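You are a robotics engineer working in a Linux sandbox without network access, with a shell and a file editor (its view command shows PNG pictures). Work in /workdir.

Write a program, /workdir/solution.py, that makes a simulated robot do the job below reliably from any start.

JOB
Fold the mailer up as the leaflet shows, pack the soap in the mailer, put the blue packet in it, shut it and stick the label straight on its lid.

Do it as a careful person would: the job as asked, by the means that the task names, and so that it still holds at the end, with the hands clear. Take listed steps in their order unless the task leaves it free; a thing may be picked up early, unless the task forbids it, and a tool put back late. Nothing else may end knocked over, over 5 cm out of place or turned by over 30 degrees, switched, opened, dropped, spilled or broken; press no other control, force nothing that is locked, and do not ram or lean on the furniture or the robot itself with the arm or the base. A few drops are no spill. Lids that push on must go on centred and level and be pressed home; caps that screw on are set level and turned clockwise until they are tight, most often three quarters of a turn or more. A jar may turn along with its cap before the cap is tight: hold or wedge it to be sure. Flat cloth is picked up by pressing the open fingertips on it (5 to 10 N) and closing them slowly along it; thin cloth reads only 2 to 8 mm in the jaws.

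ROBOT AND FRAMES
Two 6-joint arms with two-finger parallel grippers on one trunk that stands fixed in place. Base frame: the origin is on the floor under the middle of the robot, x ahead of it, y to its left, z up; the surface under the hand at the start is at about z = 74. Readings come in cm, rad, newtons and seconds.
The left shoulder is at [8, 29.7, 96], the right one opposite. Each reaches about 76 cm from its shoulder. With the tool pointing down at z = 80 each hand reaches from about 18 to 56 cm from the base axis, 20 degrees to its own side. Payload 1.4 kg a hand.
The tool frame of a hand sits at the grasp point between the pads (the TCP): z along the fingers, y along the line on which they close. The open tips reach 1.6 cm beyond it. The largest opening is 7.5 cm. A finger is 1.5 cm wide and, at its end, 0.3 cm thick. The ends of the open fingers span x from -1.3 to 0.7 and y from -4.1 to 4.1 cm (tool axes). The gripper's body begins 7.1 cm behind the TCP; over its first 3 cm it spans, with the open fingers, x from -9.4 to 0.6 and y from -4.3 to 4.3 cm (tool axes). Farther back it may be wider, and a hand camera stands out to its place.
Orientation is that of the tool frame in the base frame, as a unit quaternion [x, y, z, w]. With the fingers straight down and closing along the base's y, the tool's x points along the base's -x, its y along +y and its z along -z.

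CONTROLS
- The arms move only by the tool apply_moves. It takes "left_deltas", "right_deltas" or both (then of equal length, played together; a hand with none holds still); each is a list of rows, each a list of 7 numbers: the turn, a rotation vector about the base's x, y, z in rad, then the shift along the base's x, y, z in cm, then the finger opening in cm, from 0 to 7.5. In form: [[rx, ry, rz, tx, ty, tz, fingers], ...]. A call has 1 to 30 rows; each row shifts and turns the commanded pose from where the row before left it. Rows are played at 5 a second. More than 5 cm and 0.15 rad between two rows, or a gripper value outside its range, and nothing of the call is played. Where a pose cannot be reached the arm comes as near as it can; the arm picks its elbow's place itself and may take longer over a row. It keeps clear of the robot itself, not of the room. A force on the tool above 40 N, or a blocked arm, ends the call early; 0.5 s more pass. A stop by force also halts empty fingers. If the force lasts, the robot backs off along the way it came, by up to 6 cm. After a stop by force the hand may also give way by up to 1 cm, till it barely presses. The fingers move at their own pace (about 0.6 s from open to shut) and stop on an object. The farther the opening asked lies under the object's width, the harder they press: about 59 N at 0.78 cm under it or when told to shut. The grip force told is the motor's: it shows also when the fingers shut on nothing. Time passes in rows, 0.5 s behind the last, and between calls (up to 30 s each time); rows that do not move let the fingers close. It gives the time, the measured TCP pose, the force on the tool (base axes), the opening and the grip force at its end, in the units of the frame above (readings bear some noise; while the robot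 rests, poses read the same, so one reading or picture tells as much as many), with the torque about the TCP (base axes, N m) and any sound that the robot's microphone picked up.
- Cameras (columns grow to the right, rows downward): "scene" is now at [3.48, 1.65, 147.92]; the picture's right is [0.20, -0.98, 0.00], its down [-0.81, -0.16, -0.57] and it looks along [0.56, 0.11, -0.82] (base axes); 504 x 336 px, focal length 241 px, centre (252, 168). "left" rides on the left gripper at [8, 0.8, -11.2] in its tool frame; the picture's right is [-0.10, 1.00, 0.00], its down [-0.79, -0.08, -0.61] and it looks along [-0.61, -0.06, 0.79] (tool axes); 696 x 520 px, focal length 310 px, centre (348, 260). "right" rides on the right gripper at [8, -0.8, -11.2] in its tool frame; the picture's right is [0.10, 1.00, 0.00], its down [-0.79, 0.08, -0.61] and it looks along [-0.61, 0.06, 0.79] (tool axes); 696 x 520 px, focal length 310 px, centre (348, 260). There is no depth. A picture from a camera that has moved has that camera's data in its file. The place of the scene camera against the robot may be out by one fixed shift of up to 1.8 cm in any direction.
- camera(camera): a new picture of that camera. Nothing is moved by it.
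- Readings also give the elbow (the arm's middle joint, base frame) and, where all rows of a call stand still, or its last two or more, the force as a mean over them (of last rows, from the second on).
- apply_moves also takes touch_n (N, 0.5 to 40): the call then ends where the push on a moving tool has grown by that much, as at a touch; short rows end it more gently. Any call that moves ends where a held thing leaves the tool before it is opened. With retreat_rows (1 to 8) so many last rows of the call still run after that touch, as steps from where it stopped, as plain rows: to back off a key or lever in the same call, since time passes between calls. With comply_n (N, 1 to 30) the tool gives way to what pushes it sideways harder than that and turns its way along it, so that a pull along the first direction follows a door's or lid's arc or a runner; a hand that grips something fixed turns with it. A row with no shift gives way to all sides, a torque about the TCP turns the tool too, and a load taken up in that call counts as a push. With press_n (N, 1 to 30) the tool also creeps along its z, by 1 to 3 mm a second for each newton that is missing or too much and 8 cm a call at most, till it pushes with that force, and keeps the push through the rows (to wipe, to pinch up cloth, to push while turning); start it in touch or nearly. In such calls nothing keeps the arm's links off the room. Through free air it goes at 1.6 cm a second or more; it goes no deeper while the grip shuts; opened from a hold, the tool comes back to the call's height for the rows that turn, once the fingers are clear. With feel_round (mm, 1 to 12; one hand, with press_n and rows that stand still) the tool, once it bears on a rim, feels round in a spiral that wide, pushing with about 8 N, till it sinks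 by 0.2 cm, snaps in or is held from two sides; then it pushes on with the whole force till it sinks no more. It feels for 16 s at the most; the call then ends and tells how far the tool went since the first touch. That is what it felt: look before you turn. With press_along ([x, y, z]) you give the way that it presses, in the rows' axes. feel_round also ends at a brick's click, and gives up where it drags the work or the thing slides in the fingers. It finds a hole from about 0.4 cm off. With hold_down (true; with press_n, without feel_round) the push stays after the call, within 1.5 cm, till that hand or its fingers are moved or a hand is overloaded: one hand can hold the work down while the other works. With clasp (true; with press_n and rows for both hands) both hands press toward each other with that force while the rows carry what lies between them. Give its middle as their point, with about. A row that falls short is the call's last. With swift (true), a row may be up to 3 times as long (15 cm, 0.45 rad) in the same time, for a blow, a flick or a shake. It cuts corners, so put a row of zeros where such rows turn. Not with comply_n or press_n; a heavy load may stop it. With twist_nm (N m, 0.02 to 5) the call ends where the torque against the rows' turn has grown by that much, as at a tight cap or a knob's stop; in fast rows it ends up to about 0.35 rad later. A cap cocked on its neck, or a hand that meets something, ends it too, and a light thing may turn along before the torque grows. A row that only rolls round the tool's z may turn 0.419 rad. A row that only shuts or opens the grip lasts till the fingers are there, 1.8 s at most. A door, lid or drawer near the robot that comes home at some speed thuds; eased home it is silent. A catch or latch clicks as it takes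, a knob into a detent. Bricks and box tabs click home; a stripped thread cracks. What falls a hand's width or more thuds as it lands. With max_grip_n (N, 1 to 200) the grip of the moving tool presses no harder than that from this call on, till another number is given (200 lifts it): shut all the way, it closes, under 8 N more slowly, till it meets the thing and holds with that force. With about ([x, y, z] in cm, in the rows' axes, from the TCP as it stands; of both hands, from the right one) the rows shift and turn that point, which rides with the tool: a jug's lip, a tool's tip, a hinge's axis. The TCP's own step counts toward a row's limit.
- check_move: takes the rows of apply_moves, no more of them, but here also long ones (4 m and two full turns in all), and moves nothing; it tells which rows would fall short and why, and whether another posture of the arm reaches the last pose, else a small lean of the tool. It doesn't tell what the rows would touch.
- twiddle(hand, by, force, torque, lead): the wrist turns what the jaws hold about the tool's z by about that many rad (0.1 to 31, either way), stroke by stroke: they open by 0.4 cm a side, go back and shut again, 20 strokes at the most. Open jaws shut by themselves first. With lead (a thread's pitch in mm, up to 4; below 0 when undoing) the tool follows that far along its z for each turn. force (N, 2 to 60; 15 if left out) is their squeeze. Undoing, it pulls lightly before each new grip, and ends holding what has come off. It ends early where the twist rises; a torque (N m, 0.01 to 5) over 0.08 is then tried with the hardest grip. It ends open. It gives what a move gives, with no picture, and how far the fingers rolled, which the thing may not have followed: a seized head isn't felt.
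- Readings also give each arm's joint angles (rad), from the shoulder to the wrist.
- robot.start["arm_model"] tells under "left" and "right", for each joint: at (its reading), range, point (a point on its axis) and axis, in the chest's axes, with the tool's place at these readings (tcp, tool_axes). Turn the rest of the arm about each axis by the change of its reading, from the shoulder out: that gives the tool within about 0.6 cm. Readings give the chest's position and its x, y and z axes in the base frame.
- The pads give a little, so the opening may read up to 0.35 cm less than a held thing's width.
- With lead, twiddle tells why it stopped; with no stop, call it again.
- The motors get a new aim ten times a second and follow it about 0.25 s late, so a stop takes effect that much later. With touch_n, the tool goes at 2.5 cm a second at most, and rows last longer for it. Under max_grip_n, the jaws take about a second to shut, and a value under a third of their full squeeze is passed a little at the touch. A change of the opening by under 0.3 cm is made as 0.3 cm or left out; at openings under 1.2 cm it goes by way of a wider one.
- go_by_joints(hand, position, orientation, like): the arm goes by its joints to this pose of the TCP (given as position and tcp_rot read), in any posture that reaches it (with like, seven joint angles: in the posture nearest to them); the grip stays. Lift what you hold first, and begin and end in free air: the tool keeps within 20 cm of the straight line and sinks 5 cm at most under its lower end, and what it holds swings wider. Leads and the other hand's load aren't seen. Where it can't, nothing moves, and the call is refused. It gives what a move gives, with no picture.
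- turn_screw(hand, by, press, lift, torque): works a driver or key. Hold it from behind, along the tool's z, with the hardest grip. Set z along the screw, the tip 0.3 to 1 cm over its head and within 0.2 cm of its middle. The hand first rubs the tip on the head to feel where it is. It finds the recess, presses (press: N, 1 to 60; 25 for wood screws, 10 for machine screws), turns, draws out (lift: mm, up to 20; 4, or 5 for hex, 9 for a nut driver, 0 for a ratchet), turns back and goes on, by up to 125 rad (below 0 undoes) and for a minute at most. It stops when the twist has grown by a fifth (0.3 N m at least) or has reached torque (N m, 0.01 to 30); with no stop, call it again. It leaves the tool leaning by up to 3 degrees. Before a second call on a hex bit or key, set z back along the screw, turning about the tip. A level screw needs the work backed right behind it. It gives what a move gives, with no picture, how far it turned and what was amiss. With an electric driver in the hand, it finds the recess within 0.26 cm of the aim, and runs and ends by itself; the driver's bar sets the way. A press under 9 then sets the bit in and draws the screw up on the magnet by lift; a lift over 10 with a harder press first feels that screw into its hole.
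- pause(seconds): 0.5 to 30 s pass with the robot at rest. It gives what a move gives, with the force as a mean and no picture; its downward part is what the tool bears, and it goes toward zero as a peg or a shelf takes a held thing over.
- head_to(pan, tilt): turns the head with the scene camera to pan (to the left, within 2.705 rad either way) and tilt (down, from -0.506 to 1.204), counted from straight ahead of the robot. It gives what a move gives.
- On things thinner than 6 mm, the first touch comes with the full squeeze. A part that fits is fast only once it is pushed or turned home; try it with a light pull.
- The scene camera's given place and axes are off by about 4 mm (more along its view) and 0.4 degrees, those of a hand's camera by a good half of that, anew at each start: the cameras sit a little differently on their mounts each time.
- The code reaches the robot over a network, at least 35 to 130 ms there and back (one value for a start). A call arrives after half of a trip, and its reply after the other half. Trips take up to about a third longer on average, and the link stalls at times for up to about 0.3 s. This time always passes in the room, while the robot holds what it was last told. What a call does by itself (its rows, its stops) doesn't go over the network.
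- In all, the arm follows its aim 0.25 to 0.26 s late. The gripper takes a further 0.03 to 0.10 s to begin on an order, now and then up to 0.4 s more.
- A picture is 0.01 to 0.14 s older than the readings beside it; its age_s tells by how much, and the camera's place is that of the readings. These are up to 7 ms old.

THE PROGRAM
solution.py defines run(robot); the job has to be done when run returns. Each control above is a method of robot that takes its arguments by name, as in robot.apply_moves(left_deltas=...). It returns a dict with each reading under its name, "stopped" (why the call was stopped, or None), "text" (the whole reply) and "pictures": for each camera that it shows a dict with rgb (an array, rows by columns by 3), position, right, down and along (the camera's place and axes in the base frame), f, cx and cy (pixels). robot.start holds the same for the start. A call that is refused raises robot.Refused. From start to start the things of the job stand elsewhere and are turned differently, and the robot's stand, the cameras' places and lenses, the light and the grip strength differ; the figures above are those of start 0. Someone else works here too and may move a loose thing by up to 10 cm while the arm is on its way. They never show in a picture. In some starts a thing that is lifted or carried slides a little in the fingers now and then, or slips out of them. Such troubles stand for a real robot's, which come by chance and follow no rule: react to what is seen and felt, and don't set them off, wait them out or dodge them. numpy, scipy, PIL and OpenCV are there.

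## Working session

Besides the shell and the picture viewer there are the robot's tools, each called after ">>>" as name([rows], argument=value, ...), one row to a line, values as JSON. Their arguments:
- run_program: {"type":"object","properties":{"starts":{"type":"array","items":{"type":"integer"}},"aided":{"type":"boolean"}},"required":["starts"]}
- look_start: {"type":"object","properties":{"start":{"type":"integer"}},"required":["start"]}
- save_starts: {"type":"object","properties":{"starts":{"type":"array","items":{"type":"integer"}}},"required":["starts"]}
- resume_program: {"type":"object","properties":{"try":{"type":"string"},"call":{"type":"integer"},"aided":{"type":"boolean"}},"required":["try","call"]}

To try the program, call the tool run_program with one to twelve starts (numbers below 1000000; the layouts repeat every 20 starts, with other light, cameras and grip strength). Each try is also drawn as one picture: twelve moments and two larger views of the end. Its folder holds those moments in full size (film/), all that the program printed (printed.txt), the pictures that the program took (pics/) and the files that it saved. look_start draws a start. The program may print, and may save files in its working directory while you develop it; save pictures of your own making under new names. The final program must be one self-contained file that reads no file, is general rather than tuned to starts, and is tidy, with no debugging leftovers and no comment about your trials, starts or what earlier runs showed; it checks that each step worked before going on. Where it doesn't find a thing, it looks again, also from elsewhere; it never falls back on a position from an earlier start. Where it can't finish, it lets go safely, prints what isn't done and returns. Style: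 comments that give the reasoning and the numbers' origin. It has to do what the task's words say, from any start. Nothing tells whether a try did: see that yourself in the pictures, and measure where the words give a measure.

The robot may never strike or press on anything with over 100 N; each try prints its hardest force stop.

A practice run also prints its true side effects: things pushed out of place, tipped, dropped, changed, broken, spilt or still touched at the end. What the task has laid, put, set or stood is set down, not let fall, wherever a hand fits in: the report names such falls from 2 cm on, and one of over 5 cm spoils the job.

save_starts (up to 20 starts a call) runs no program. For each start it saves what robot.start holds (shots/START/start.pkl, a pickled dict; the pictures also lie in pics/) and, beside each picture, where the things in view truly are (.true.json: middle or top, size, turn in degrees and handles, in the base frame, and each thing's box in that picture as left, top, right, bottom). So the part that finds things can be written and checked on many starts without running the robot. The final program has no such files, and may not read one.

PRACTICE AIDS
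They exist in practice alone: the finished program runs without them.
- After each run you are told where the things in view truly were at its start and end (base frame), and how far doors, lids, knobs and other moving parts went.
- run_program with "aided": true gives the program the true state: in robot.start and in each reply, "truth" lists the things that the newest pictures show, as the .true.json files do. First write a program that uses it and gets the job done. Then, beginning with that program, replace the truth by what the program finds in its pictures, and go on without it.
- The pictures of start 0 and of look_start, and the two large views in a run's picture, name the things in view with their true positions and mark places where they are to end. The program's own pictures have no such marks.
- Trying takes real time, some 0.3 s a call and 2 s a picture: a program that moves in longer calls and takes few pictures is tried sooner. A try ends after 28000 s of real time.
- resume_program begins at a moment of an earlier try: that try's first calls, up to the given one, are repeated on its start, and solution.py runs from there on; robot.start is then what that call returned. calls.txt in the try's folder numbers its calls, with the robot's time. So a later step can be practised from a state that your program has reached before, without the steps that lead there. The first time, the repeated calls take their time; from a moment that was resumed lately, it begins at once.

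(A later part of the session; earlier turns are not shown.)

```bash
cd /workdir && cat dev/lib/e_rig.py
```

```text
# --------------------------------------------------------------------------- moving

def hand(x, y, z, yaw=0, lean=0, pitch=0, gap=0, tip=0.0, finger=0, up=0.0):
    """A (pose, gap) for the right hand that has a point of its fingers at x, y, z.

    Unturned, it points down, closes along x and has its camera toward -y. lean tilts the wrist
    along the closing line and pitch toward the camera. The point lies tip along the fingertips'
    edge and up over it: midway between the pads, or on that of finger +1 or -1.
    """
    T = shift(x, y, z) @ rz(yaw) @ ry(lean) @ rx(pitch) @ rz(90) @ DOWN
    return T @ shift(-tip, finger * gap / 2, up - TIP), gap


def moved(T, grip):
    return T @ grip[0], grip[1]


def drawn_back(grip, distance):
    return grip[0] @ shift(z=-distance), grip[1]


def mirrored(arm, T):
    """Poses are written for the right hand; the left takes their mirror image."""
    return T if arm.side < 0 else np.diag([-1, 1, 1, 1]) @ T @ np.diag([1, -1, 1, 1])


def placed(frame, arm, way):
    return [(None if T is None else frame @ mirrored(arm, T), gap) for T, gap in way]


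STAY = (None, None)
DETOURS = ((0, 0, 6), (0, 7, 3), (-5, 0, 5), (0, 0, 14), (0, 12, 10), (-7, 8, 8), (0, 0, 21), (0, 20, 6),
           (-4, 14, 18), (-12, 0, 14), (0, 12, 0), (6, 8, 0))       # ahead, outward and up
MORE_DETOURS = tuple(product((-15, -10, -5, 0), (-8, 0, 8, 16), (2, 9, 16)))
PANS = (0.1, 0.5, -0.35)    # the head's usual turn, and those for another look


class Rig:
    """The robot, moved and read in true (calibrated) coordinates."""

    def __init__(self, robot):
        self.robot = robot
        self.left, self.right = Arm("left", robot.start), Arm("right", robot.start)
        self.arms = self.left, self.right
        self.reply = robot.start
        self.scene_fix = np.eye(4)
        self.pan = None
        self.mailer = None          # the latest estimate of its state
        self.clicks = 0             # how many have been heard
        self.blocks = {}            # other things to keep clear of
        self.table = None           # the outline of the table top
        self.packed = {}            # the goods that are in the mailer, in its frame
        self.label_grip = None      # how the right hand holds the label, while it does
        self.sites = {}             # where the mailer is to lie for each stage

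    def note(self, reply):
        self.reply = reply
        self.clicks += reply["text"].count("click")
        for arm in self.arms:
            arm.take_reading(reply)
        return reply

    def steps(self, ways, speed):
        """For each arm, the (reading, gap) that it is to have after each row.

        The arms pass their (pose, gap) waypoints in step; None keeps what went before. speed is
        in cm a second; a hand turns 3 degrees in the time that it goes 1 cm.
        """
        steps = {arm: [] for arm in ways}
        last = {arm: (arm.command, arm.gap_command) for arm in ways}
        for k in range(max(map(len, ways.values()))):
            legs, count = {}, 1
            for arm, way in ways.items():
                T, gap = way[k] if k < len(way) else (None, None)
                A, B = last[arm][0], last[arm][0] if T is None else arm.to_reading(T)
                last[arm] = B, last[arm][1] if gap is None else float(gap)
                legs[arm] = A, B
                d, w = map(np.linalg.norm, step_between(A, B))
                count = max(count, int(np.ceil(max(d / min(speed / 5, 4.0),
                                                   w / min(np.radians(3 * speed / 5), 0.13)))))
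            for arm, (A, B) in legs.items():
                steps[arm] += [(blend(A, B, (i + 1) / count), last[arm][1]) for i in range(count)]
        return steps

    def follow(self, ways, speed=10.0, **options):
        """Play the waypoints. Returns why the robot stopped early, or None."""
        steps = self.steps(ways, speed)
        while any(steps.values()):
            for arm, ahead in steps.items():
                starts = [arm.command] + [T for T, _ in ahead]
                options[arm.name + "_deltas"] = [
                    [*np.concatenate(step_between(A, B)[::-1]).tolist(), gap]
                    for A, (B, gap) in zip(starts, ahead[:30])]
            stopped = self.note(self.robot.apply_moves(**options))["stopped"]
            row = re.search(r"row (\d+)", stopped or "")
            played = max(int(row[1]), 1) if row else 30
            for arm in self.arms:
                if stopped and arm not in steps:        # a stop makes both hands aim at where they are
                    steps[arm] = [(arm.command, arm.gap_command)] * len(steps[self.other(arm)])
            for arm, ahead in steps.items():
                arm.command, arm.gap_command = ahead[:played][-1]
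                steps[arm] = ahead[played:]
                if stopped:
                    if steps[arm]:
                        steps[arm].insert(0, (blend(arm.reading, arm.command, 0.6), arm.gap_command))
                    arm.command = arm.reading.copy()
            # Card that slides off a pushing finger is reported as a held thing that got away.
            if stopped and "left the tool" not in stopped:
                return stopped
        return None

    def go(self, arm, T=None, gap=None, speed=10.0, **options):
        return self.follow({arm: [(T, gap)]}, speed, **options)

    def feel(self, arm, T, force, speed):
        """Go toward T until the hand meets something. Returns whether it did.

        The joints' friction can pass for a touch, so only a second stop at the same place counts.
        """
        last = None
        for _ in range(8):
            if not self.go(arm, T, speed=speed, touch_n=force):
                return False
            if last is not None and np.linalg.norm(arm.reading[:3, 3] - last) < 0.15:
                break
            last = arm.reading[:3, 3]
        return True

    def push(self, arm, way, speed=8.0):
        """Follow the waypoints against a load, aiming ahead by what the soft wrist gives sideways."""
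        for T, gap in way:
            for _ in range(4):
                give = at(inv(arm.here) @ arm.aim, FINGERTIP)[:2]
                if self.go(arm, T @ shift(*np.clip(give, -4, 4)), gap, speed):      # 4 cm are about 18 N
                    raise Failed(f"the {arm.name} hand was stopped")
                short = np.linalg.norm(at(arm.here, FINGERTIP) - at(T, FINGERTIP))
                if short < 0.6:
                    break
            if short > 1.5:
                return False
        return True

    def settle(self, arm, T, within=0.08):
        """In free air: take out what friction and sag leave between the aim and the tool."""
        for _ in range(3):
            if np.linalg.norm(at(arm.here, FINGERTIP) - at(T, FINGERTIP)) < within:
                break
            arm.command = blend(arm.command, arm.reading, 0.7)
            self.go(arm, T)

    def swing(self, arm, T, gap=None, start=None):
        """Waypoints to T along which the joints turn evenly, and so stay within their ranges."""
        a = arm.joints(arm.command) if start is None else arm.motor_joints(start)
        b = arm.motor_joints(T)
        count = int(np.abs((b - a) * [1.2, 1.2, 1, 1, 1, 0.8]).max() / 0.1) + 1
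        return [(arm.to_true(arm.frames(a + (b - a) * (k + 1) / count)[-1]), gap)
                for k in range(count)]

    def other(self, arm):
        return self.right if arm is self.left else self.left

    def gaps(self, arm, balls, mailer=None, others=None):
        """name -> each ball's distance from that part of the room.

        mailer and others (the other arm's balls) stand in for how these are now.
        """
        other, mailer = self.other(arm), mailer or self.mailer
        if others is None:
            others = arm_balls(other, other.here, other.gap)
        gaps = {name: block.gaps(balls) for name, block in self.blocks.items()}
        gaps["table"] = balls[:, 2] - balls[:, 3] - TABLE
        # The robot holds a hand back when it comes within about 2 cm of the robot's own parts.
        gaps["trunk"] = TRUNK.gaps(balls) - 2.0
        gaps["arm"] = ball_gaps(balls, others) - 2.0
        if mailer is not None:
            gaps.update(panel_gaps(mailer, balls))
        return gaps

    def choose(self, arm, options, mailers=(), beside=()):
        """The way, out of (cost, way) options, that best keeps its distance and stays in reach.

        mailers are the mailer's states along the way (or, for one pose, while the hand stays
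        there), and beside is the other arm's way. The fingertips are meant to touch.
        """
        other = self.other(arm)
        others = np.vstack([arm_balls(other, T, gap) for T, gap in beside or [(self.rest_pose(other), 0)]])
        mailers = list(mailers) or [self.mailer]
        best, chosen = -np.inf, None
        for cost, way in sorted(options, key=lambda option: option[0]):
            room = min([2.0] + [10 * arm.slack(T) - 0.8 for T, _ in way])
            for k in range(max(len(way), len(mailers))):
                if room - cost <= best:
                    break
                balls = arm_balls(arm, *way[min(k, len(way) - 1)])
                for name, gap in self.gaps(arm, balls, mailers[min(k, len(mailers) - 1)], others).items():
                    allowance = TOUCHING if name in PANELS or name == "table" else -0.8 * (name in self.blocks)
                    room = min(room, (gap + allowance).min())
            if room - cost > best and room > -0.6:
                best, chosen = room - cost, way
        if chosen is None:
            raise Failed(f"no room for the {arm.name} hand")
        return chosen

    def clearance(self, arm, balls):
        return min(gap.min() for gap in self.gaps(arm, balls).values())

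    def route(self, arm, goal, gap, detours=DETOURS):
        """Waypoints of a short way to goal that keeps clear of everything known."""
        start, gaps = arm.aim, {gap, arm.gap_command}

        def balls(T):
            return np.vstack([arm_balls(arm, T, g) for g in gaps] + [as_balls(at(T, arm.load))])

        for name, room in self.gaps(arm, arm_balls(arm, goal, gap)).items():
            if room.min() < -0.7:
                raise Failed(f"the {name} is in the {arm.name} hand's way")
        ends = [(T[:3, 3], self.clearance(arm, balls(T))) for T in (start, goal)]

        def shortfall(T):
            """By how much the hand is too near to something: 2 cm are wanted, but less near the ends."""
            wanted = min([2.0] + [room - 0.2 + 0.15 * np.linalg.norm(T[:3, 3] - p) for p, room in ends])
            return wanted - self.clearance(arm, balls(T))

        def leg(A, B):
            """The waypoints, and the worst shortfall along them."""
            way = self.swing(arm, B, gap, A)
            last, worst = A, 0.0
            for T, _ in way:
                last, worst = T, max(worst, shortfall(blend(last, T, 0.5)), shortfall(T))
                if worst > 1:
                    break
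            return way, worst

        # The shortest path by poses round the ends and the middle; a leg is checked once it is on it.
        poses = [shift(x, y * arm.side, z) @ blend(start, goal, t) for t in (0, 0.5, 1) for x, y, z in detours]
        poses = [start, goal] + [T for T in poses + [self.rest_pose(arm)]
                                 if arm.slack(T) > 0.02 and shortfall(T) < 1]
        places = np.array([T[:3, 3] for T in poses])
        lengths, legs = cdist(places, places) + 2, {}
        while True:
            total, before = dijkstra(lengths, indices=0, return_predecessors=True)
            if np.isinf(total[1]):
                if detours is DETOURS:
                    return self.route(arm, goal, gap, DETOURS + MORE_DETOURS)
                raise Failed(f"no free way for the {arm.name} hand")
            path = [(before[1], 1)]
            while path[0][0]:
                path.insert(0, (before[path[0][0]], path[0][0]))
            if all(pair in legs for pair in path):
                return [waypoint for pair in path for waypoint in legs[pair]]
            for a, b in set(path) - set(legs):
                legs[a, b], worst = leg(poses[a], poses[b])
                lengths[a, b] += 50 * worst if worst <= 1 else np.inf

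    def travel(self, arm, T, gap=None, speed=22.0):
        """Go through free air to T."""
        if arm.slack(T) < 0:
            raise Failed(f"a place is out of the {arm.name} hand's reach")
        gap = arm.gap_command if gap is None else gap
        try:
            way = self.route(arm, T, gap)
        except Failed:
            other = self.other(arm)
            if other.anchor is not None:
                raise
            self.follow({other: self.route(other, self.rest_pose(other), other.gap_command)}, speed)
            way = self.route(arm, T, gap)
        if self.follow({arm: way}, speed):
            raise Failed(f"the {arm.name} hand was stopped on its way")
        if np.linalg.norm(arm.command[:3, 3] - arm.reading[:3, 3]) > 0.4:
            # Pressing, and rows that fall short, shift the robot's own count of the command.
            arm.command = arm.reading.copy()
            self.go(arm, T)

    def work_frame(self, arm):
        return self.mailer.frame if arm.anchor is None else arm.anchor

    def engage(self, arm):
        """From now on the hand is at work on the mailer as it now lies."""
        arm.anchor = self.mailer.frame

    def approach(self, arm, grip):
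        """Travel to a pose given in the mailer's frame."""
        self.travel(arm, *placed(self.mailer.frame, arm, [grip])[0])

    def move(self, arm, way, speed=6.0, **options):
        """Play waypoints given in the mailer's frame."""
        if self.follow({arm: placed(self.work_frame(arm), arm, way)}, speed, **options):
            raise Failed(f"the {arm.name} hand was stopped")

    def pinch(self, arm, force, what):
        """Shut the fingers on card."""
        self.move(arm, [(None, 0)] * 5, max_grip_n=force)
        if arm.gap < CARD / 2:
            raise Failed(f"the {what} was missed")

    def carry(self, arm, grip, site):
        """Take the mailer to a site by the hand that grips it."""
        other, mailer = self.other(arm), self.mailer.moved(site @ inv(arm.anchor) @ self.mailer.frame)
        gaps = self.gaps(other, arm_balls(other, other.here, other.gap), mailer,
                         arm_balls(arm, *placed(site, arm, [grip])[0]))
        if min(gap.min() for gap in gaps.values()) < 1:
            self.rest(other)
        self.mailer, arm.anchor = mailer, site
        self.move(arm, [grip], 8)
        if arm.gap < CARD / 2:
            raise Failed("the mailer slipped out of the fingers")

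    def fingertip(self, arm, tip=0.0, finger=0):
        """Where a fingertip is, in the terms of hand()."""
        return at(mirrored(arm, inv(self.work_frame(arm)) @ arm.here), [tip, -finger * arm.gap / 2, TIP])

    def press(self, arm, force):
        """Press straight down, and go on pressing while the other hand works. The arm gives 1 cm under 20 to 60 N."""
        for _ in range(12):
            if arm.force[2] > force - 2:
                break
            if self.follow({arm: [(shift(z=(arm.force[2] - force - 3) / 70) @ arm.aim, None), STAY]}, 1):
                raise Failed(f"the {arm.name} hand was stopped as it pressed")
        self.engage(arm)

    def lift_off(self, arm, height=3.0):
        self.go(arm, shift(z=height) @ arm.aim)
        arm.command, arm.anchor = arm.reading.copy(), None

    def rest(self, arm):
        if not alike(arm.here, self.rest_pose(arm), 4, 15):
            self.travel(arm, self.rest_pose(arm))

    def wait(self, seconds=0.5):
        self.note(self.robot.pause(seconds=seconds))

    def view(self, picture, camera):
        view = View(picture, camera, self.mailer.frame[:3, 3] if self.mailer else (40, 0, TABLE))
        if self.table is not None:
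            view.keep_to(self.table)
        return view

    def look(self, arm):
        picture = self.robot.camera(camera=arm.name)["pictures"][arm.name]
        reading = camera_pose(picture) @ inv(arm.mount)
        view = self.view(picture, arm.camera_at(reading))
        view.reading = reading
        return view

    def overview(self, pan=PANS[0]):
        if pan != self.pan:
            self.note(self.robot.head_to(pan=pan, tilt=1.05))
            self.pan = pan
        picture = self.robot.camera(camera="scene")["pictures"]["scene"]
        return self.view(picture, camera_pose(picture) @ self.scene_fix)

    def expect(self, angles):
        self.mailer = self.mailer.changed(angles)

    def views(self):
        """Pictures of the mailer, from the head and from each hand that has it before its camera."""
        views = [self.overview()]
        for arm in self.arms:
            x, y, z = at(inv(arm.camera_at(arm.reading)), self.mailer.frame[:3, 3])
            # A hand that presses hard bends its camera off the place that is read.
            if np.hypot(x, y) < 1.1 * z < 50 and np.linalg.norm(arm.force) < 15:
                views.append(self.look(arm))
        return views

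    def see(self, loose=(), guesses=({},)):
        """Look where the mailer is now, and how the creases named in loose stand.

        guesses are the ways in which it may differ from what is expected; the best fit counts.
        """
        spreads = {"x": 1.0, "y": 1.0, "yaw": 4.0, **dict.fromkeys(loose, 6.0)}
        views = self.views()
        fits = [fit_mailer(views, self.mailer.changed(guess), spreads) for guess in guesses]
        if min(misfit(views[0], fit) for fit in fits) > 0.06:       # it may have been moved
            fits += [fit_mailer(views, search_mailer(views[0], self.mailer.changed(guess)), spreads)
                     for guess in guesses]
        # The first guess is the likeliest; another has to fit better by 3 square cm.
        best = fits[np.argmax([agreement(views, fit) + 3 * (k % len(guesses) == 0) for k, fit in enumerate(fits)])]
        if misfit(views[0], best) > 0.25:
            raise Failed("the mailer does not look as it should")
        self.mailer = best
        return best

    def rest_pose(self, arm):
        """High and to the side: clear of the table's things and of the scene camera's view."""
        return shift(22, 52 * arm.side, 96) @ rz(50 * arm.side) @ DOWN


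# --------------------------------------------------------------------------- calibration

def looking(arm, R, eye):
    """The tool's pose, turned as R, that has its camera at eye."""
    return shift(*eye - at(R, arm.mount[:3, 3])) @ R


def calibration_poses(arm, target, count):
    """Tool poses whose camera looks at the target, with wrist postures as unlike as can be."""
    rng = np.random.default_rng(0)
    options = []
    for _ in range(1500):
        R = rz(rng.uniform(-180, 180)) @ rx(rng.uniform(-35, 35)) @ ry(rng.uniform(-35, 25)) @ DOWN
        sight = R[:3, :3] @ unit([-0.4, 0, 0.92])       # the middle of what the fingers leave free
        T = looking(arm, R, target - rng.uniform(22, 32) * sight)
        hand = at(T, [[0, 0, 0], [10, 0, -12], [-9, 0, -8], [-4, 0, -20]])
        # Over the label feeder, and short of the leaflet that stands behind the blank.
        if T[2, 3] > TABLE + 11 and hand[:, 0].max() < 54 and hand[:, 0].min() > 20 \
                and sight[2] < -0.65 and arm.slack(T) > 0.2:
            options.append(T)
    if len(options) < count:
        raise Failed("the mailer lies out of the hands' reach")
    postures = np.array([arm.joints(T) * [1.5, 1, 1, 1.5, 1.5, 0.7] for T in options])
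    chosen = [int(np.argmax([T[2, 3] - 10 * T[2, 2] for T in options]))]
    while len(chosen) < count:
        chosen.append(int(np.linalg.norm(postures[:, None] - postures[chosen], axis=2).min(1).argmax()))
    return [options[k] for k in sorted(chosen, key=lambda k: postures[k, 5])]


def fit_errors(arms, shots, mailer):
    """Fit the arms' errors and the blank's place to camera poses measured against the blank.

    Each shot is (arm, tool reading, camera pose in the blank's frame, weights). Returns the
    blank and how badly each shot fits.
    """
    def unpack(v):
        errors = {arm: v[3 + 15 * k:18 + 15 * k] * Arm.SPREAD for k, arm in enumerate(arms)}
        return errors, Mailer(mailer["x"] + 3 * v[0], mailer["y"] + 3 * v[1], mailer["yaw"] + 3 * v[2])

    def misses(v):
        errors, blank = unpack(v)
        rows = []
        for arm, reading, camera, weights in shots:
            d, w = step_between(np.eye(4), inv(blank.frame @ camera) @ arm.camera_at(reading, errors[arm]))
            rows.append(weights @ np.r_[d, np.degrees(w)])
        return np.array(rows)

    v = np.concatenate([np.zeros(3)] + [arm.error / Arm.SPREAD for arm in arms])
    v = least_squares(lambda v: np.r_[misses(v).ravel(), v], v, max_nfev=5).x
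    errors, blank = unpack(v)
    for arm in arms:
        arm.error = errors[arm]
    return blank, np.sqrt((misses(v) ** 2).mean(1))


def sight_blank(rig):
    """A view from the head, and the flat blank as that view has it."""
    for pan in PANS:
        scene = rig.overview(pan)
        scene.keep_to(table_outline(scene))
        blank = find_blank(scene)
        if blank is not None:
            return scene, fit_mailer([scene], blank, dict(x=1, y=1, yaw=3))
    raise Failed("no flat mailer is in sight")


def calibrate(rig):
    """Find the flat blank and use it as a target to learn where hands and cameras truly are."""
    rig.scene_fix = np.eye(4)
    for arm in rig.arms:
        arm.error = np.zeros(15)
    rig.follow({arm: rig.swing(arm, rig.rest_pose(arm), 0) for arm in rig.arms}, 22)
    scene, first = sight_blank(rig)
    blank, shots = first, []
    for arm in rig.arms:
        for T in calibration_poses(arm, at(blank.frame, [0, 4, 0]), 7):
            rig.follow({arm: rig.swing(arm, T) + [STAY] * 2}, 22)
            view = rig.look(arm)
            weights = locate_camera(view, blank, (40, 25, 12, 5, 3))
            if weights is not None:
                shots.append((arm, view.reading, inv(blank.frame) @ view.camera, weights))
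                if sum(shot[0] is arm for shot in shots) == 1:
                    blank, _ = fit_errors(rig.arms, shots, blank)
        rig.follow({arm: rig.swing(arm, rig.rest_pose(arm))}, 22)
    if not alike(sight_blank(rig)[1].frame, first.frame, 0.3, 1):
        raise Failed("the blank was moved during the calibration")
    blank, misses = fit_errors(rig.arms, shots, blank)
    while misses.max() > 3:         # three times what the arm's own scatter explains
        del shots[misses.argmax()]
        blank, misses = fit_errors(rig.arms, shots, blank)
    if any(sum(shot[0] is arm for shot in shots) < 4 for arm in rig.arms):
        raise Failed("the hands' cameras did not see the blank well")
    told = scene.camera
    locate_camera(scene, blank, (8, 4, 3))
    rig.scene_fix = inv(told) @ scene.camera
    return blank
```

```bash
cd /workdir && cat dev/lib/h_main.py; cat dev/dbg.py; cat dev/rs; ls runs | tail -8
```

```text
# --------------------------------------------------------------------------- laying out the work

def stages(rig):
    """For each stage: where the mailer lies best for the arms on a bare table, how it is folded
    then, and the widest poses of the left and the right hand."""
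    walls = dict(front=84, back=82)
    ears = dict.fromkeys(("front", "back", "front ear-", "back ear-", "front ear+", "back ear+"), 90)
    side = {**ears, "side+": 90, "rim+": 90, "inner+": 90}
    tray = {**side, "side-": 90, "rim-": 90, "inner-": 90}
    pushes = {flap: flap_way(flap, walls if "ear" in flap else tray)[::3] for flap in PUSHES}
    ear_pushes = pushes["front ear+"] + pushes["back ear+"]

    def rolling(pivot):
        return [*side_entry(SPRUNG[0], pivot), under_side((60, 0, 0)), under_side(HALF_ROLLED), side_grip(4, 9)]

    return {
        "lift": ((33.5, 5, -60), {}, [scoop(0.7, 0), scoop(*SCOOPING[1]), under_tuck(6), RAISING[-1]],
                 [under_front(25, -2, 4, 1.2, -10), under_front(25, 2.7, 3.8, 0.2, -20)]),
        "walls": ((33.5, 5, -99), dict(front=86), [BESIDE_LID[0], BESIDE_LID[-1], behind_lid(90), behind_lid(148)],
                  [moved(shift(y=-2), front_grip(96, 5)), front_grip(146, 0, 4.2, 4.5, 35),
                   hand(17.5, 0, CARD, 90, 0, 12, 2.5)]),
        "ears-": ((39, 4, -90), walls, ear_pushes, [front_grip(84, 4)]),
        "ears+": ((39, 4, -90), walls, [front_grip(84, 4)], ear_pushes),
        "side+": ((39, 4, -90), ears, [front_grip(78, 4), lid_grip(STEEP, 4, 7, 70)], rolling(-20)),
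        "side-": ((39, 4, -90), side, rolling(-9.5), [side_grip(0)]),
        "pack": ((39, 4, -52), tray, [hand(-4.6, 0, z, 90, 0, 22, 6) for z in (1, 9)],
                 [side_grip(0), side_grip(4, 9), front_grip(90, 5)]),
        "flaps": ((39, 4, -90), tray, [lid_grip(LEVEL), lid_grip(LEVEL, 4, 8)],
                  [front_grip(90)] + pushes["wing+"] + pushes["tuck"]),
        "wing": ((39, 4, -90), tray, pushes["wing+"], [front_grip(90)]),
        "shut": ((39, 4, -90), tray, [WATCHING],
                 [front_grip(90), *wedge_entry(-5), wedge(50, -47, 2.3), wedge(80, -47, 2.3), wedge(90, 2, 5, 15)]
                 + [moved(ON_LID, grip) for grip in LabelGrip(lower_finger(rig), 20 * lower_finger(rig)).laying()]),
    }


def over_table(rig, points):
    """How far the outermost of the points is within the table's edge."""
    return min(cv2.pointPolygonTest(rig.table, (float(x), float(y)), True) for x, y, _ in points)


def choose_site(rig, best_place, angles, *grips, goods=()):
    """The place nearest to the best one at which mailer and hands keep clear of what stands about.

    Round the given goods, it leaves room for a hand.
    """
    edge = at(shift(z=-TABLE), Mailer(0, 0, 0).changed(angles).balls()[:, :3])
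    fixed = [block for name, block in rig.blocks.items() if name not in GOODS]

    def rooms(site):
        yield over_table(rig, at(site, rectangle((2 * SIDE_X, 2 * WALL_Y)))) + 1
        balls = as_balls(at(site, edge))
        yield min(block.gaps(balls).min() for block in fixed) - 1
        yield from (room_round(rig, name, rig.mailer.moved(site)) - ELBOW_ROOM for name in goods)
        for arm, way in zip(rig.arms, grips):
            for T, gap in placed(site, arm, way):
                yield 25 * arm.slack(T) - 1.5
                balls = arm_balls(arm, T, gap)
                yield min(TRUNK.gaps(balls).min() - 1.5, *(block.gaps(balls).min() - 0.5 for block in fixed))

    offsets = np.array(list(product(range(-8, 9, 1), range(-12, 21, 2), range(-24, 25, 4))))
    costs = np.linalg.norm(offsets * [0.1, 0.05, 0.04], axis=1)
    best, chosen = -np.inf, None
    for k in np.argsort(costs):
        site, room = on_table(*(offsets[k] + best_place)), 1.5
        for each in rooms(site) if room - costs[k] > best else ():
            room = min(room, each)
            if room - costs[k] <= best:
                break
        if room - costs[k] > best:
            best, chosen = room - costs[k], site
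    return chosen


def survey(rig):
    """Calibrate, find everything on the table, and decide where each stage is to be done."""
    rig.mailer, rig.blocks = None, {}
    rig.mailer = calibrate(rig)
    view = rig.overview()
    rig.table = table_outline(view)
    for name in ("feeder", *GOODS):
        look_for(rig, name)
    for k, block in enumerate(find_clutter(view, rig.mailer, list(rig.blocks.values()))):
        rig.blocks[f"thing {k + 1}"] = block
    rig.sites = {name: choose_site(rig, *stage) for name, stage in stages(rig).items()}


def work_area(rig):
    """Balls on all that the mailer and the hands will sweep close over the table."""
    balls = [rig.mailer.moved(blank_frame(row)).balls() for row in blank_way(rig, rig.sites["lift"])[1::2]]
    for name, (_, angles, *grips) in stages(rig).items():
        balls.append(rig.mailer.moved(rig.sites[name]).changed(angles).balls())
        balls += [arm_balls(arm, *grip) for arm, way in zip(rig.arms, grips)
                  for grip in placed(rig.sites[name], arm, way)]
    balls = np.vstack(balls)
    return balls[balls[:, 2] - balls[:, 3] < TABLE + 5]


def make_room(rig):
    """Put the goods aside if they lie where the mailer is to be folded."""
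    left = rig.left
    rig.see()
    area = work_area(rig)
    for name in GOODS:
        look_for(rig, name)
        if rig.blocks[name].gaps(area).min() > 2:
            continue
        spots = np.array([(x, y, TABLE, 0) for x in range(24, 53) for y in range(20, 64)
                          if 22 < np.hypot(x - left.foot[0], y - left.foot[1]) < 46])
        room = np.min([ball_gaps(spots, area), [over_table(rig, [spot[:3]]) + 2 for spot in spots]]
                      + [block.gaps(spots) for other, block in rig.blocks.items() if other != name], axis=0)
        x, y = spots[np.argmax(np.minimum(room, 9) - 0.02 * np.hypot(*(spots[:, :2] - HANDY).T)), :2]
        goal = pick_up(rig, name, [on_table(x, y, yaw) for yaw in range(0, 360, 45)])
        rig.travel(left, shift(z=3.5) @ goal, speed=15)
        if not set_down(rig, name, goal, 3.5):
            raise Failed(f"something is in the way of the {name}")
        rig.rest(left)
        look_for(rig, name)


# --------------------------------------------------------------------------- the job

STEPS = (
    ("finding the things", survey),
    ("making room", make_room),
    ("folding the front wall", fold_front),
    ("folding the back wall", fold_back),
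    ("folding the left ears", lambda rig: fold_ears(rig, rig.left)),
    ("folding the right ears", lambda rig: fold_ears(rig, rig.right)),
    ("locking the right side", first_side),
    ("locking the left side", second_side),
    ("packing the soap", lambda rig: pack(rig, "soap")),
    ("packing the blue packet", lambda rig: pack(rig, "packet")),
    ("folding the right wing and the tuck flap", fold_flaps),
    ("folding the left wing", fold_last_wing),
    ("shutting the lid", shut_lid),
    ("laying the label on the lid", lay_label),
    ("pressing the label down", press_label),
    ("checking that the label is straight", check_label),
)


def let_go(rig):
    """Set down what is carried, free both hands and take them out of the way.

    A label that has not touched anything yet is kept for the next attempt.
    """
    keeping = None if rig.label_grip is None else rig.right
    for arm in rig.arms:
        arm.command = arm.reading.copy()
        if arm is not keeping:
            if len(arm.load):
                rig.feel(arm, shift(z=TABLE + TIP - arm.here[2, 3]) @ arm.here, 4, 2.5)
            if arm.gap > arm.gap_command + CARD / 2 or arm.anchor is not None and arm.gap < CARD:
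                rig.follow({arm: [(None, min(arm.gap + 1.5, 7.5))] * 2})
            arm.load = NO_LOAD
    for arm in rig.arms:
        if arm.anchor is not None or rig.clearance(arm, arm_balls(arm, arm.here, arm.gap)) < 1:
            back = [shift(z=0.3 * d) @ arm.here @ shift(z=-d) for d in range(1, 8)]
            rig.follow({arm: [(T, None) for T in back if arm.slack(T) > 0] + [STAY]}, 5)
        arm.command, arm.anchor = arm.reading.copy(), None
    for arm in rig.arms:
        try:
            rig.rest(arm)
        except Failed as why:
            print(f"The {arm.name} hand stays where it is: {why}.")


def attempt(rig, name, step):
    for _ in range(4):
        try:
            step(rig)
            return True
        except (Failed, rig.robot.Refused) as why:
            print(f"Trouble in {name}: {why}.")
            let_go(rig)
    return False


def run(robot):
    rig = Rig(robot)
    for k, (name, step) in enumerate(STEPS):
        if not attempt(rig, name, step):
            print("Not done: " + ", ".join(name for name, _ in STEPS[k:]) + ".")
            return
    print("The mailer is folded, packed, shut and labelled.")


# ======== DEBUG ========
import pickle, os, time, sys, traceback
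np.set_printoptions(precision=2,suppress=True,linewidth=220)
TIPS=False; DRY=False; RESUME=None; UNTIL=99; LAST={}; SEEN=set(); PATCH=None
def log(*a):
    a=[round(float(x),2) if isinstance(x,(float,np.floating)) else x for x in a]
    if DRY: return print(*a) if '!!' in str(a[0]) or DRY>1 else None
    with open('log.txt','a') as f: print(*a,file=f)
TN={'front wall':'front','back wall':'back','lid':'lid','tuck flap':'tuck'}
for _s,_t in(('right','+'),('left','-')):
    for _a,_b in(('front ear','front ear'),('back ear','back ear'),('lid wing','wing'),('outer wall','side'),('wall top','rim'),('inner wall','inner')): TN[_s+' '+_a]=_b+_t
def truth(reply):
    o={}; piv={}
    for t in reply.get('truth',[]):
        if t['name']=='mailer': o.update(x=t['centre'][0],y=t['centre'][1],yaw=t['yaw'],tilt=t['tilt'],z=round(t['centre'][2]-74.15,2))
        elif t['name'][7:] in TN: o[TN[t['name'][7:]]]=t['now']; piv[TN[t['name'][7:]]]=t['pivot']
    if 'x' in o and len(piv)>3 and o['tilt']<2:
        pl=Mailer(0,0,0).changed({k:o[k] for k in piv}).placements(); A=[[0,0]]; B=[[o['x'],o['y']]]
        for k,p in piv.items():
            par,h,_=PANELS[k]; q=par; ok=True
            while q!='floor': ok&=q in piv; q=PANELS[q][0]
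            if ok: A.append(at(pl[par],h[:3,3]+[0,15.435 if 'wing' in k else 7.8 if 'back ear' in k else -7.8 if 'front ear' in k else 0,0])[:2]); B.append(p[:2])
        A=np.array(A)@[1,1j]; B=np.array(B)@[1,1j]; r=np.sum((B-B.mean())*np.conj(A-A.mean()))+150*np.exp(1j*np.radians(o['yaw'])); r/=abs(r); c=B.mean()-r*A.mean()
        o.update(x=c.real,y=c.imag,yaw=np.degrees(np.angle(r)))
    return o
def ab(k): return k.replace('front ear','fe').replace('back ear','be')
def fmt(st): return ' '.join(f'{ab(k)}={v:.1f}' if k in('x','y','z','yaw') else f'{ab(k)}={v:.0f}' for k,v in sorted(st.items(),key=lambda kv:(kv[0] not in('x','y','yaw'),kv[0])) if abs(v)>(0.25 if k=='z' else 2.5) or k in('x','y'))
def where(skip=('follow','go','move','travel','approach','push','feel','settle','see','views','<listcomp>','look','overview','<lambda>','rep','where','carry','pinch','press','lift_off','rest','choose','wait')):
    f=sys._getframe(1); via=''
    while f.f_code.co_name in skip: via=f.f_code.co_name; f=f.f_back
    return f'{f.f_code.co_name}:{f.f_lineno-f.f_code.co_firstlineno} {via}'
def others(reply):
    return {t['name'].replace('blue ','').replace('label f','f'):(*t['centre'],t['yaw'],t['tilt']) for t in reply.get('truth') or [] if t['name'] in('soap','blue packet','label','label feeder')}
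def changes(L):
    t=truth(L); c={k:v for k,v in t.items() if abs(v-LAST.get(k,0))>(0.35 if k in'xyz' else 1.9)}; LAST.update(c)
    o={k:v for k,v in others(L).items() if np.abs((np.array(v)-LAST.get(k,0))*[1,1,1,.15,.1]).max()>0.35}; LAST.update(o)
    return [f'{ab(k)}={v:.1f}' if k in'xyz' else f'{ab(k)}={v:.0f}' for k,v in c.items()]+[k+'='+','.join(f'{x:g}' for x in v) for k,v in o.items()]
def rep(rig,*arms):
    L=rig.reply; s=''
    if 'push' in where() and not DRY and TIPS:
        s+=' tip'+','.join(f'{x:.1f}' for x in rig.fingertip(arms[0]))+' hold'+','.join(f'{x:.1f}' for x in rig.fingertip(rig.other(arms[0])))
        s+=''.join(' piv'+','.join(f'{x:.1f}' for x in at(inv(arms[0].anchor),t['pivot'])) for t in L.get('truth',[]) if t['name']=='mailer tuck flap')
    for a in arms:
        d,w=step_between(a.command,a.reading); s+=' '+a.name[0].upper()
        if np.abs(d).max()>0.35: s+=' e'+','.join(f'{x:.1f}' for x in d)
        if np.abs(a.force).max()>3.5: s+=' F'+','.join(f'{x:.0f}' for x in a.force)
        if abs(a.gap-a.gap_command)>0.12: s+=f' g{a.gap}'
    log(f"{L.get('time'):.0f} {where()}{s} |",*changes(L))
class Spy:
    def __init__(s,robot,n=0): s._r=robot; s.start=robot.start; s.Refused=robot.Refused; s.n=n; s.cam={}
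    def __getattr__(s,k):
        f=getattr(s._r,k)
        def g(**kw):
            s.n+=1; r=f(**kw)
            if k=='camera': s.cam=r
            for l in r['text'].split('\n'):
                if l and not l.startswith(('left_','right_','left ','right ','time','chest','head','stops so far')) and k!='camera' and 'changed by as much' not in l:
                    key=re.sub(r'[\d.]+','',l)[:60]; log('   TEXT',l[:70] if key in SEEN else l[:260]); SEEN.add(key)
            return r
        return g
def keep(rig,k):
    d={a:b for a,b in rig.__dict__.items() if a not in('robot','left','right','arms','mailer','blocks','reply','packed')}
    pickle.dump(dict(n=rig.robot.n,d=d,packed={k:(b.frame,b.size) for k,b in rig.packed.items()},ms=rig.mailer and rig.mailer.state,blocks={k:(b.frame,b.size) for k,b in rig.blocks.items()},reply={k:v for k,v in rig.reply.items() if k!='pictures'},arms={a.name:dict(a.__dict__) for a in rig.arms}),open(f'keep_{k}.pkl','wb'))
def restore(robot,path):
    d=pickle.load(open(path,'rb'))
    rig=Rig.__new__(Rig); rig.label_grip=None; rig.__dict__.update(d['d']); rig.packed={k:Block(*v) for k,v in d.get('packed',{}).items()}; rig.robot=Spy(robot,d['n']); rig.reply=d['reply']; rig.mailer=Mailer(0,0,0).changed(d['ms']) if d['ms'] else None; rig.blocks={k:Block(*v) for k,v in d['blocks'].items()}
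    rig.left,rig.right=rig.arms=Arm.__new__(Arm),Arm.__new__(Arm)
    for a,n in zip(rig.arms,('left','right')): a.__dict__.update(d['arms'][n])
    for k,b in rig.blocks.items():
        if b.size[2]==27: rig.blocks[k]=Block(b.frame@shift(y=-b.size[1]/2)@rx(-18)@shift(y=b.size[1]/2),(*b.size[:2],30))
    return rig
def near(rig,arm,T,gap,n=3,skip=()):
    g=rig.gaps(arm,arm_balls(arm,T,gap)); B=np.vstack([HAND_BALLS,np.full((10,5),-30)])
    return f'slack {arm.slack(T):.2f} '+' '.join(f"{ab(k)}:{g[k].min():.1f}@{B[g[k].argmin(),0]:.0f},{TIP-B[g[k].argmin(),2]:.0f}" for k in sorted(g,key=lambda k:g[k].min()) [:n+len(skip)] if k not in skip)
_R={k:getattr(Rig,k) for k in('follow','see','look','overview','wait')}
def follow(s,ways,speed=10.0,**o):
    for arm,way in ways.items():
        worst=(9,'')
        for T,g in way:
            if T is None: continue
            g=arm.gap_command if g is None else g
            G=s.gaps(arm,arm_balls(arm,T,g)); G['table']=G['table'][len(HAND_BALLS)-24:]; G['trunk']=G['trunk']+.5; G['arm']=G['arm']+1
            for k in G:
                if k not in PANELS and not(k=='arm' and len(ways)>1): worst=min(worst,(G[k].min(),k))
            worst=min(worst,(10*arm.slack(T),'slack'))
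        if worst[0]<0: log(f'   !! {arm.name} {worst[1]} {worst[0]:.1f}',where())
    r=_R['follow'](s,ways,speed,**o); rep(s,*ways); return r
def wait(s,seconds=.5): _R['wait'](s,seconds); rep(s)
def store(rig,v,tag):
    pickle.dump(dict(png=cv2.imencode('.png',v.rgb.astype(np.uint8))[1],camera=v.camera,f=v.f,cx=v.centre[0]+.5,cy=v.centre[1]+.5,truth=rig.robot.cam.get('truth'),ms=rig.mailer and rig.mailer.state,table=rig.table,where=where(('store','look','overview','see','views','<lambda>'))),open(f'view_{rig.robot.n:03d}_{tag}.pkl','wb'))
    VIEWS.append((v,rig.robot.cam,f'{rig.robot.n}{tag[0]}')); return v
VIEWS=[]
def look(s,arm): return store(s,_R['look'](s,arm),arm.name)
def overview(s,pan=PANS[0]): return store(s,_R['overview'](s,pan),'scene')
def see(s,loose=(),guesses=({},)):
    VIEWS.clear(); t0=time.process_time()
    try: return _R['see'](s,loose,guesses)
    finally:
        pickle.dump(([v[2] for v in VIEWS],list(loose),list(guesses),s.mailer.state,where()),open('sees.pkl','ab'))
        t=truth(VIEWS[0][1]); t['rock']=t.get('tilt',0); m=s.mailer
        keys=['x','y','yaw',*dict.fromkeys([*loose,*(k for g in guesses for k in g)])]
        log(f'   SEE {where()[:-4]}',','.join(v[2] for v in VIEWS),*[f'{ab(k)}={m[k]:.{int(k in "xy")}f}'+(f'({wrap(m[k]-t[k]):+.{int(k in ("x","y","yaw"))}f})' if k in t and 'x' in t else '') for k in keys],f'mis={misfit(VIEWS[0][0],m):.3f} {time.process_time()-t0:.0f}s |',*changes(VIEWS[0][1]))
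for _f in(follow,see,look,overview,wait): setattr(Rig,_f.__name__,_f)
def _found(f):
    def g(view,*a,**k):
        r=f(view,*a,**k); log('   FIND',f.__name__[5:],a[0] if a and isinstance(a[0],str) else '',VIEWS[-1][2] if VIEWS else '',getattr(view,'score',0),None if r is None else np.round([r[0,3],r[1,3],yaw_of(r)],1),'|',*(changes(VIEWS[-1][1]) if VIEWS else ())); return r
    return g
def attempt(rig,name,step):
    k=[n for n,_ in STEPS].index(name)
    for t in range(1 if DRY else TRIES):
        if not DRY: keep(rig,f'{k}'+'bcdefg'[:t][-1:])
        log(f'STEP {k} {name} call {rig.robot.n} t={rig.reply["time"]:.0f} real={time.time()-T0:.0f}')
        try:
            step(rig); log('DONE',fmt({a:b for a,b in LAST.items() if np.isscalar(b)})); return True
        except (Failed,rig.robot.Refused) as why:
            log('!! TROUBLE',k,why,[f'{f.name}' for f in traceback.extract_tb(sys.exc_info()[2])[1:]],fmt({a:b for a,b in LAST.items() if np.isscalar(b)}))
            let_go(rig)
    return False
TRIES=3; T0=time.time()
def run(robot):
    global find_goods,find_label,find_feeder,T0
    T0=time.time(); find_goods,find_label,find_feeder=map(_found,(find_goods,find_label,find_feeder))
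    try:
        global RESUME
        if isinstance(RESUME,list):
            def far(f):
                r=pickle.load(open(f,'rb'))['reply']; return sum(np.abs(np.array(r[k])-robot.start[k]).sum() for k in('left_position','right_position'))+.3*abs(r['time']-robot.start['time'])
            RESUME=min(RESUME,key=far); log('RESUME',RESUME,far(RESUME))
        rig=restore(robot,RESUME) if RESUME else Rig(Spy(robot)); k0=int(re.search(r'keep_(\d+)',RESUME)[1]) if RESUME else 0
        if PATCH: PATCH(rig)
        for k,(name,step) in enumerate(STEPS):
            if k0<=k<=UNTIL:
                if not attempt(rig,name,step): return log('GAVE UP')
                if k==0: log('SITES',*[f'{n}={T[0,3]:.0f},{T[1,3]:.0f},{yaw_of(T):.0f}' for n,T in rig.sites.items()]); log('BLOCKS',*[f'{n}={b.frame[0,3]:.0f},{b.frame[1,3]:.0f},{yaw_of(b.frame):.0f}/'+'x'.join(f'{x:.0f}' for x in b.size) for n,b in rig.blocks.items()])
                if k==UNTIL: keep(rig,k+1); log('UNTIL call',rig.robot.n)
        log('END',rig.reply['time'],'real',round(time.time()-T0))
    except Exception: log('!! CRASH',''.join(traceback.format_exc().splitlines(True)[-8:]))
#!/usr/bin/env python3
"""rs RUN:START:K ... ["py line" ...]: build for resuming; prints try and call"""
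import sys,re,pickle,subprocess
fs=[];ls=[]
for a in sys.argv[1:]:
    if re.fullmatch(r'\d+:\d+:\w+',a):
        r,s,k=a.split(':'); f=f'/workdir/runs/{int(r):03d}_start{s}/keep_{k}.pkl'; fs.append(f); print(f'{int(r):03d}_start{s}',pickle.load(open(f,'rb'))['n'])
    else: ls.append(a)
subprocess.run(['/workdir/dev/mk.sh',f'RESUME={fs}',*ls])
082_start112
082_start113
082_start116
083_start111
084_start111
085_start111
086_start113
087_start113
```

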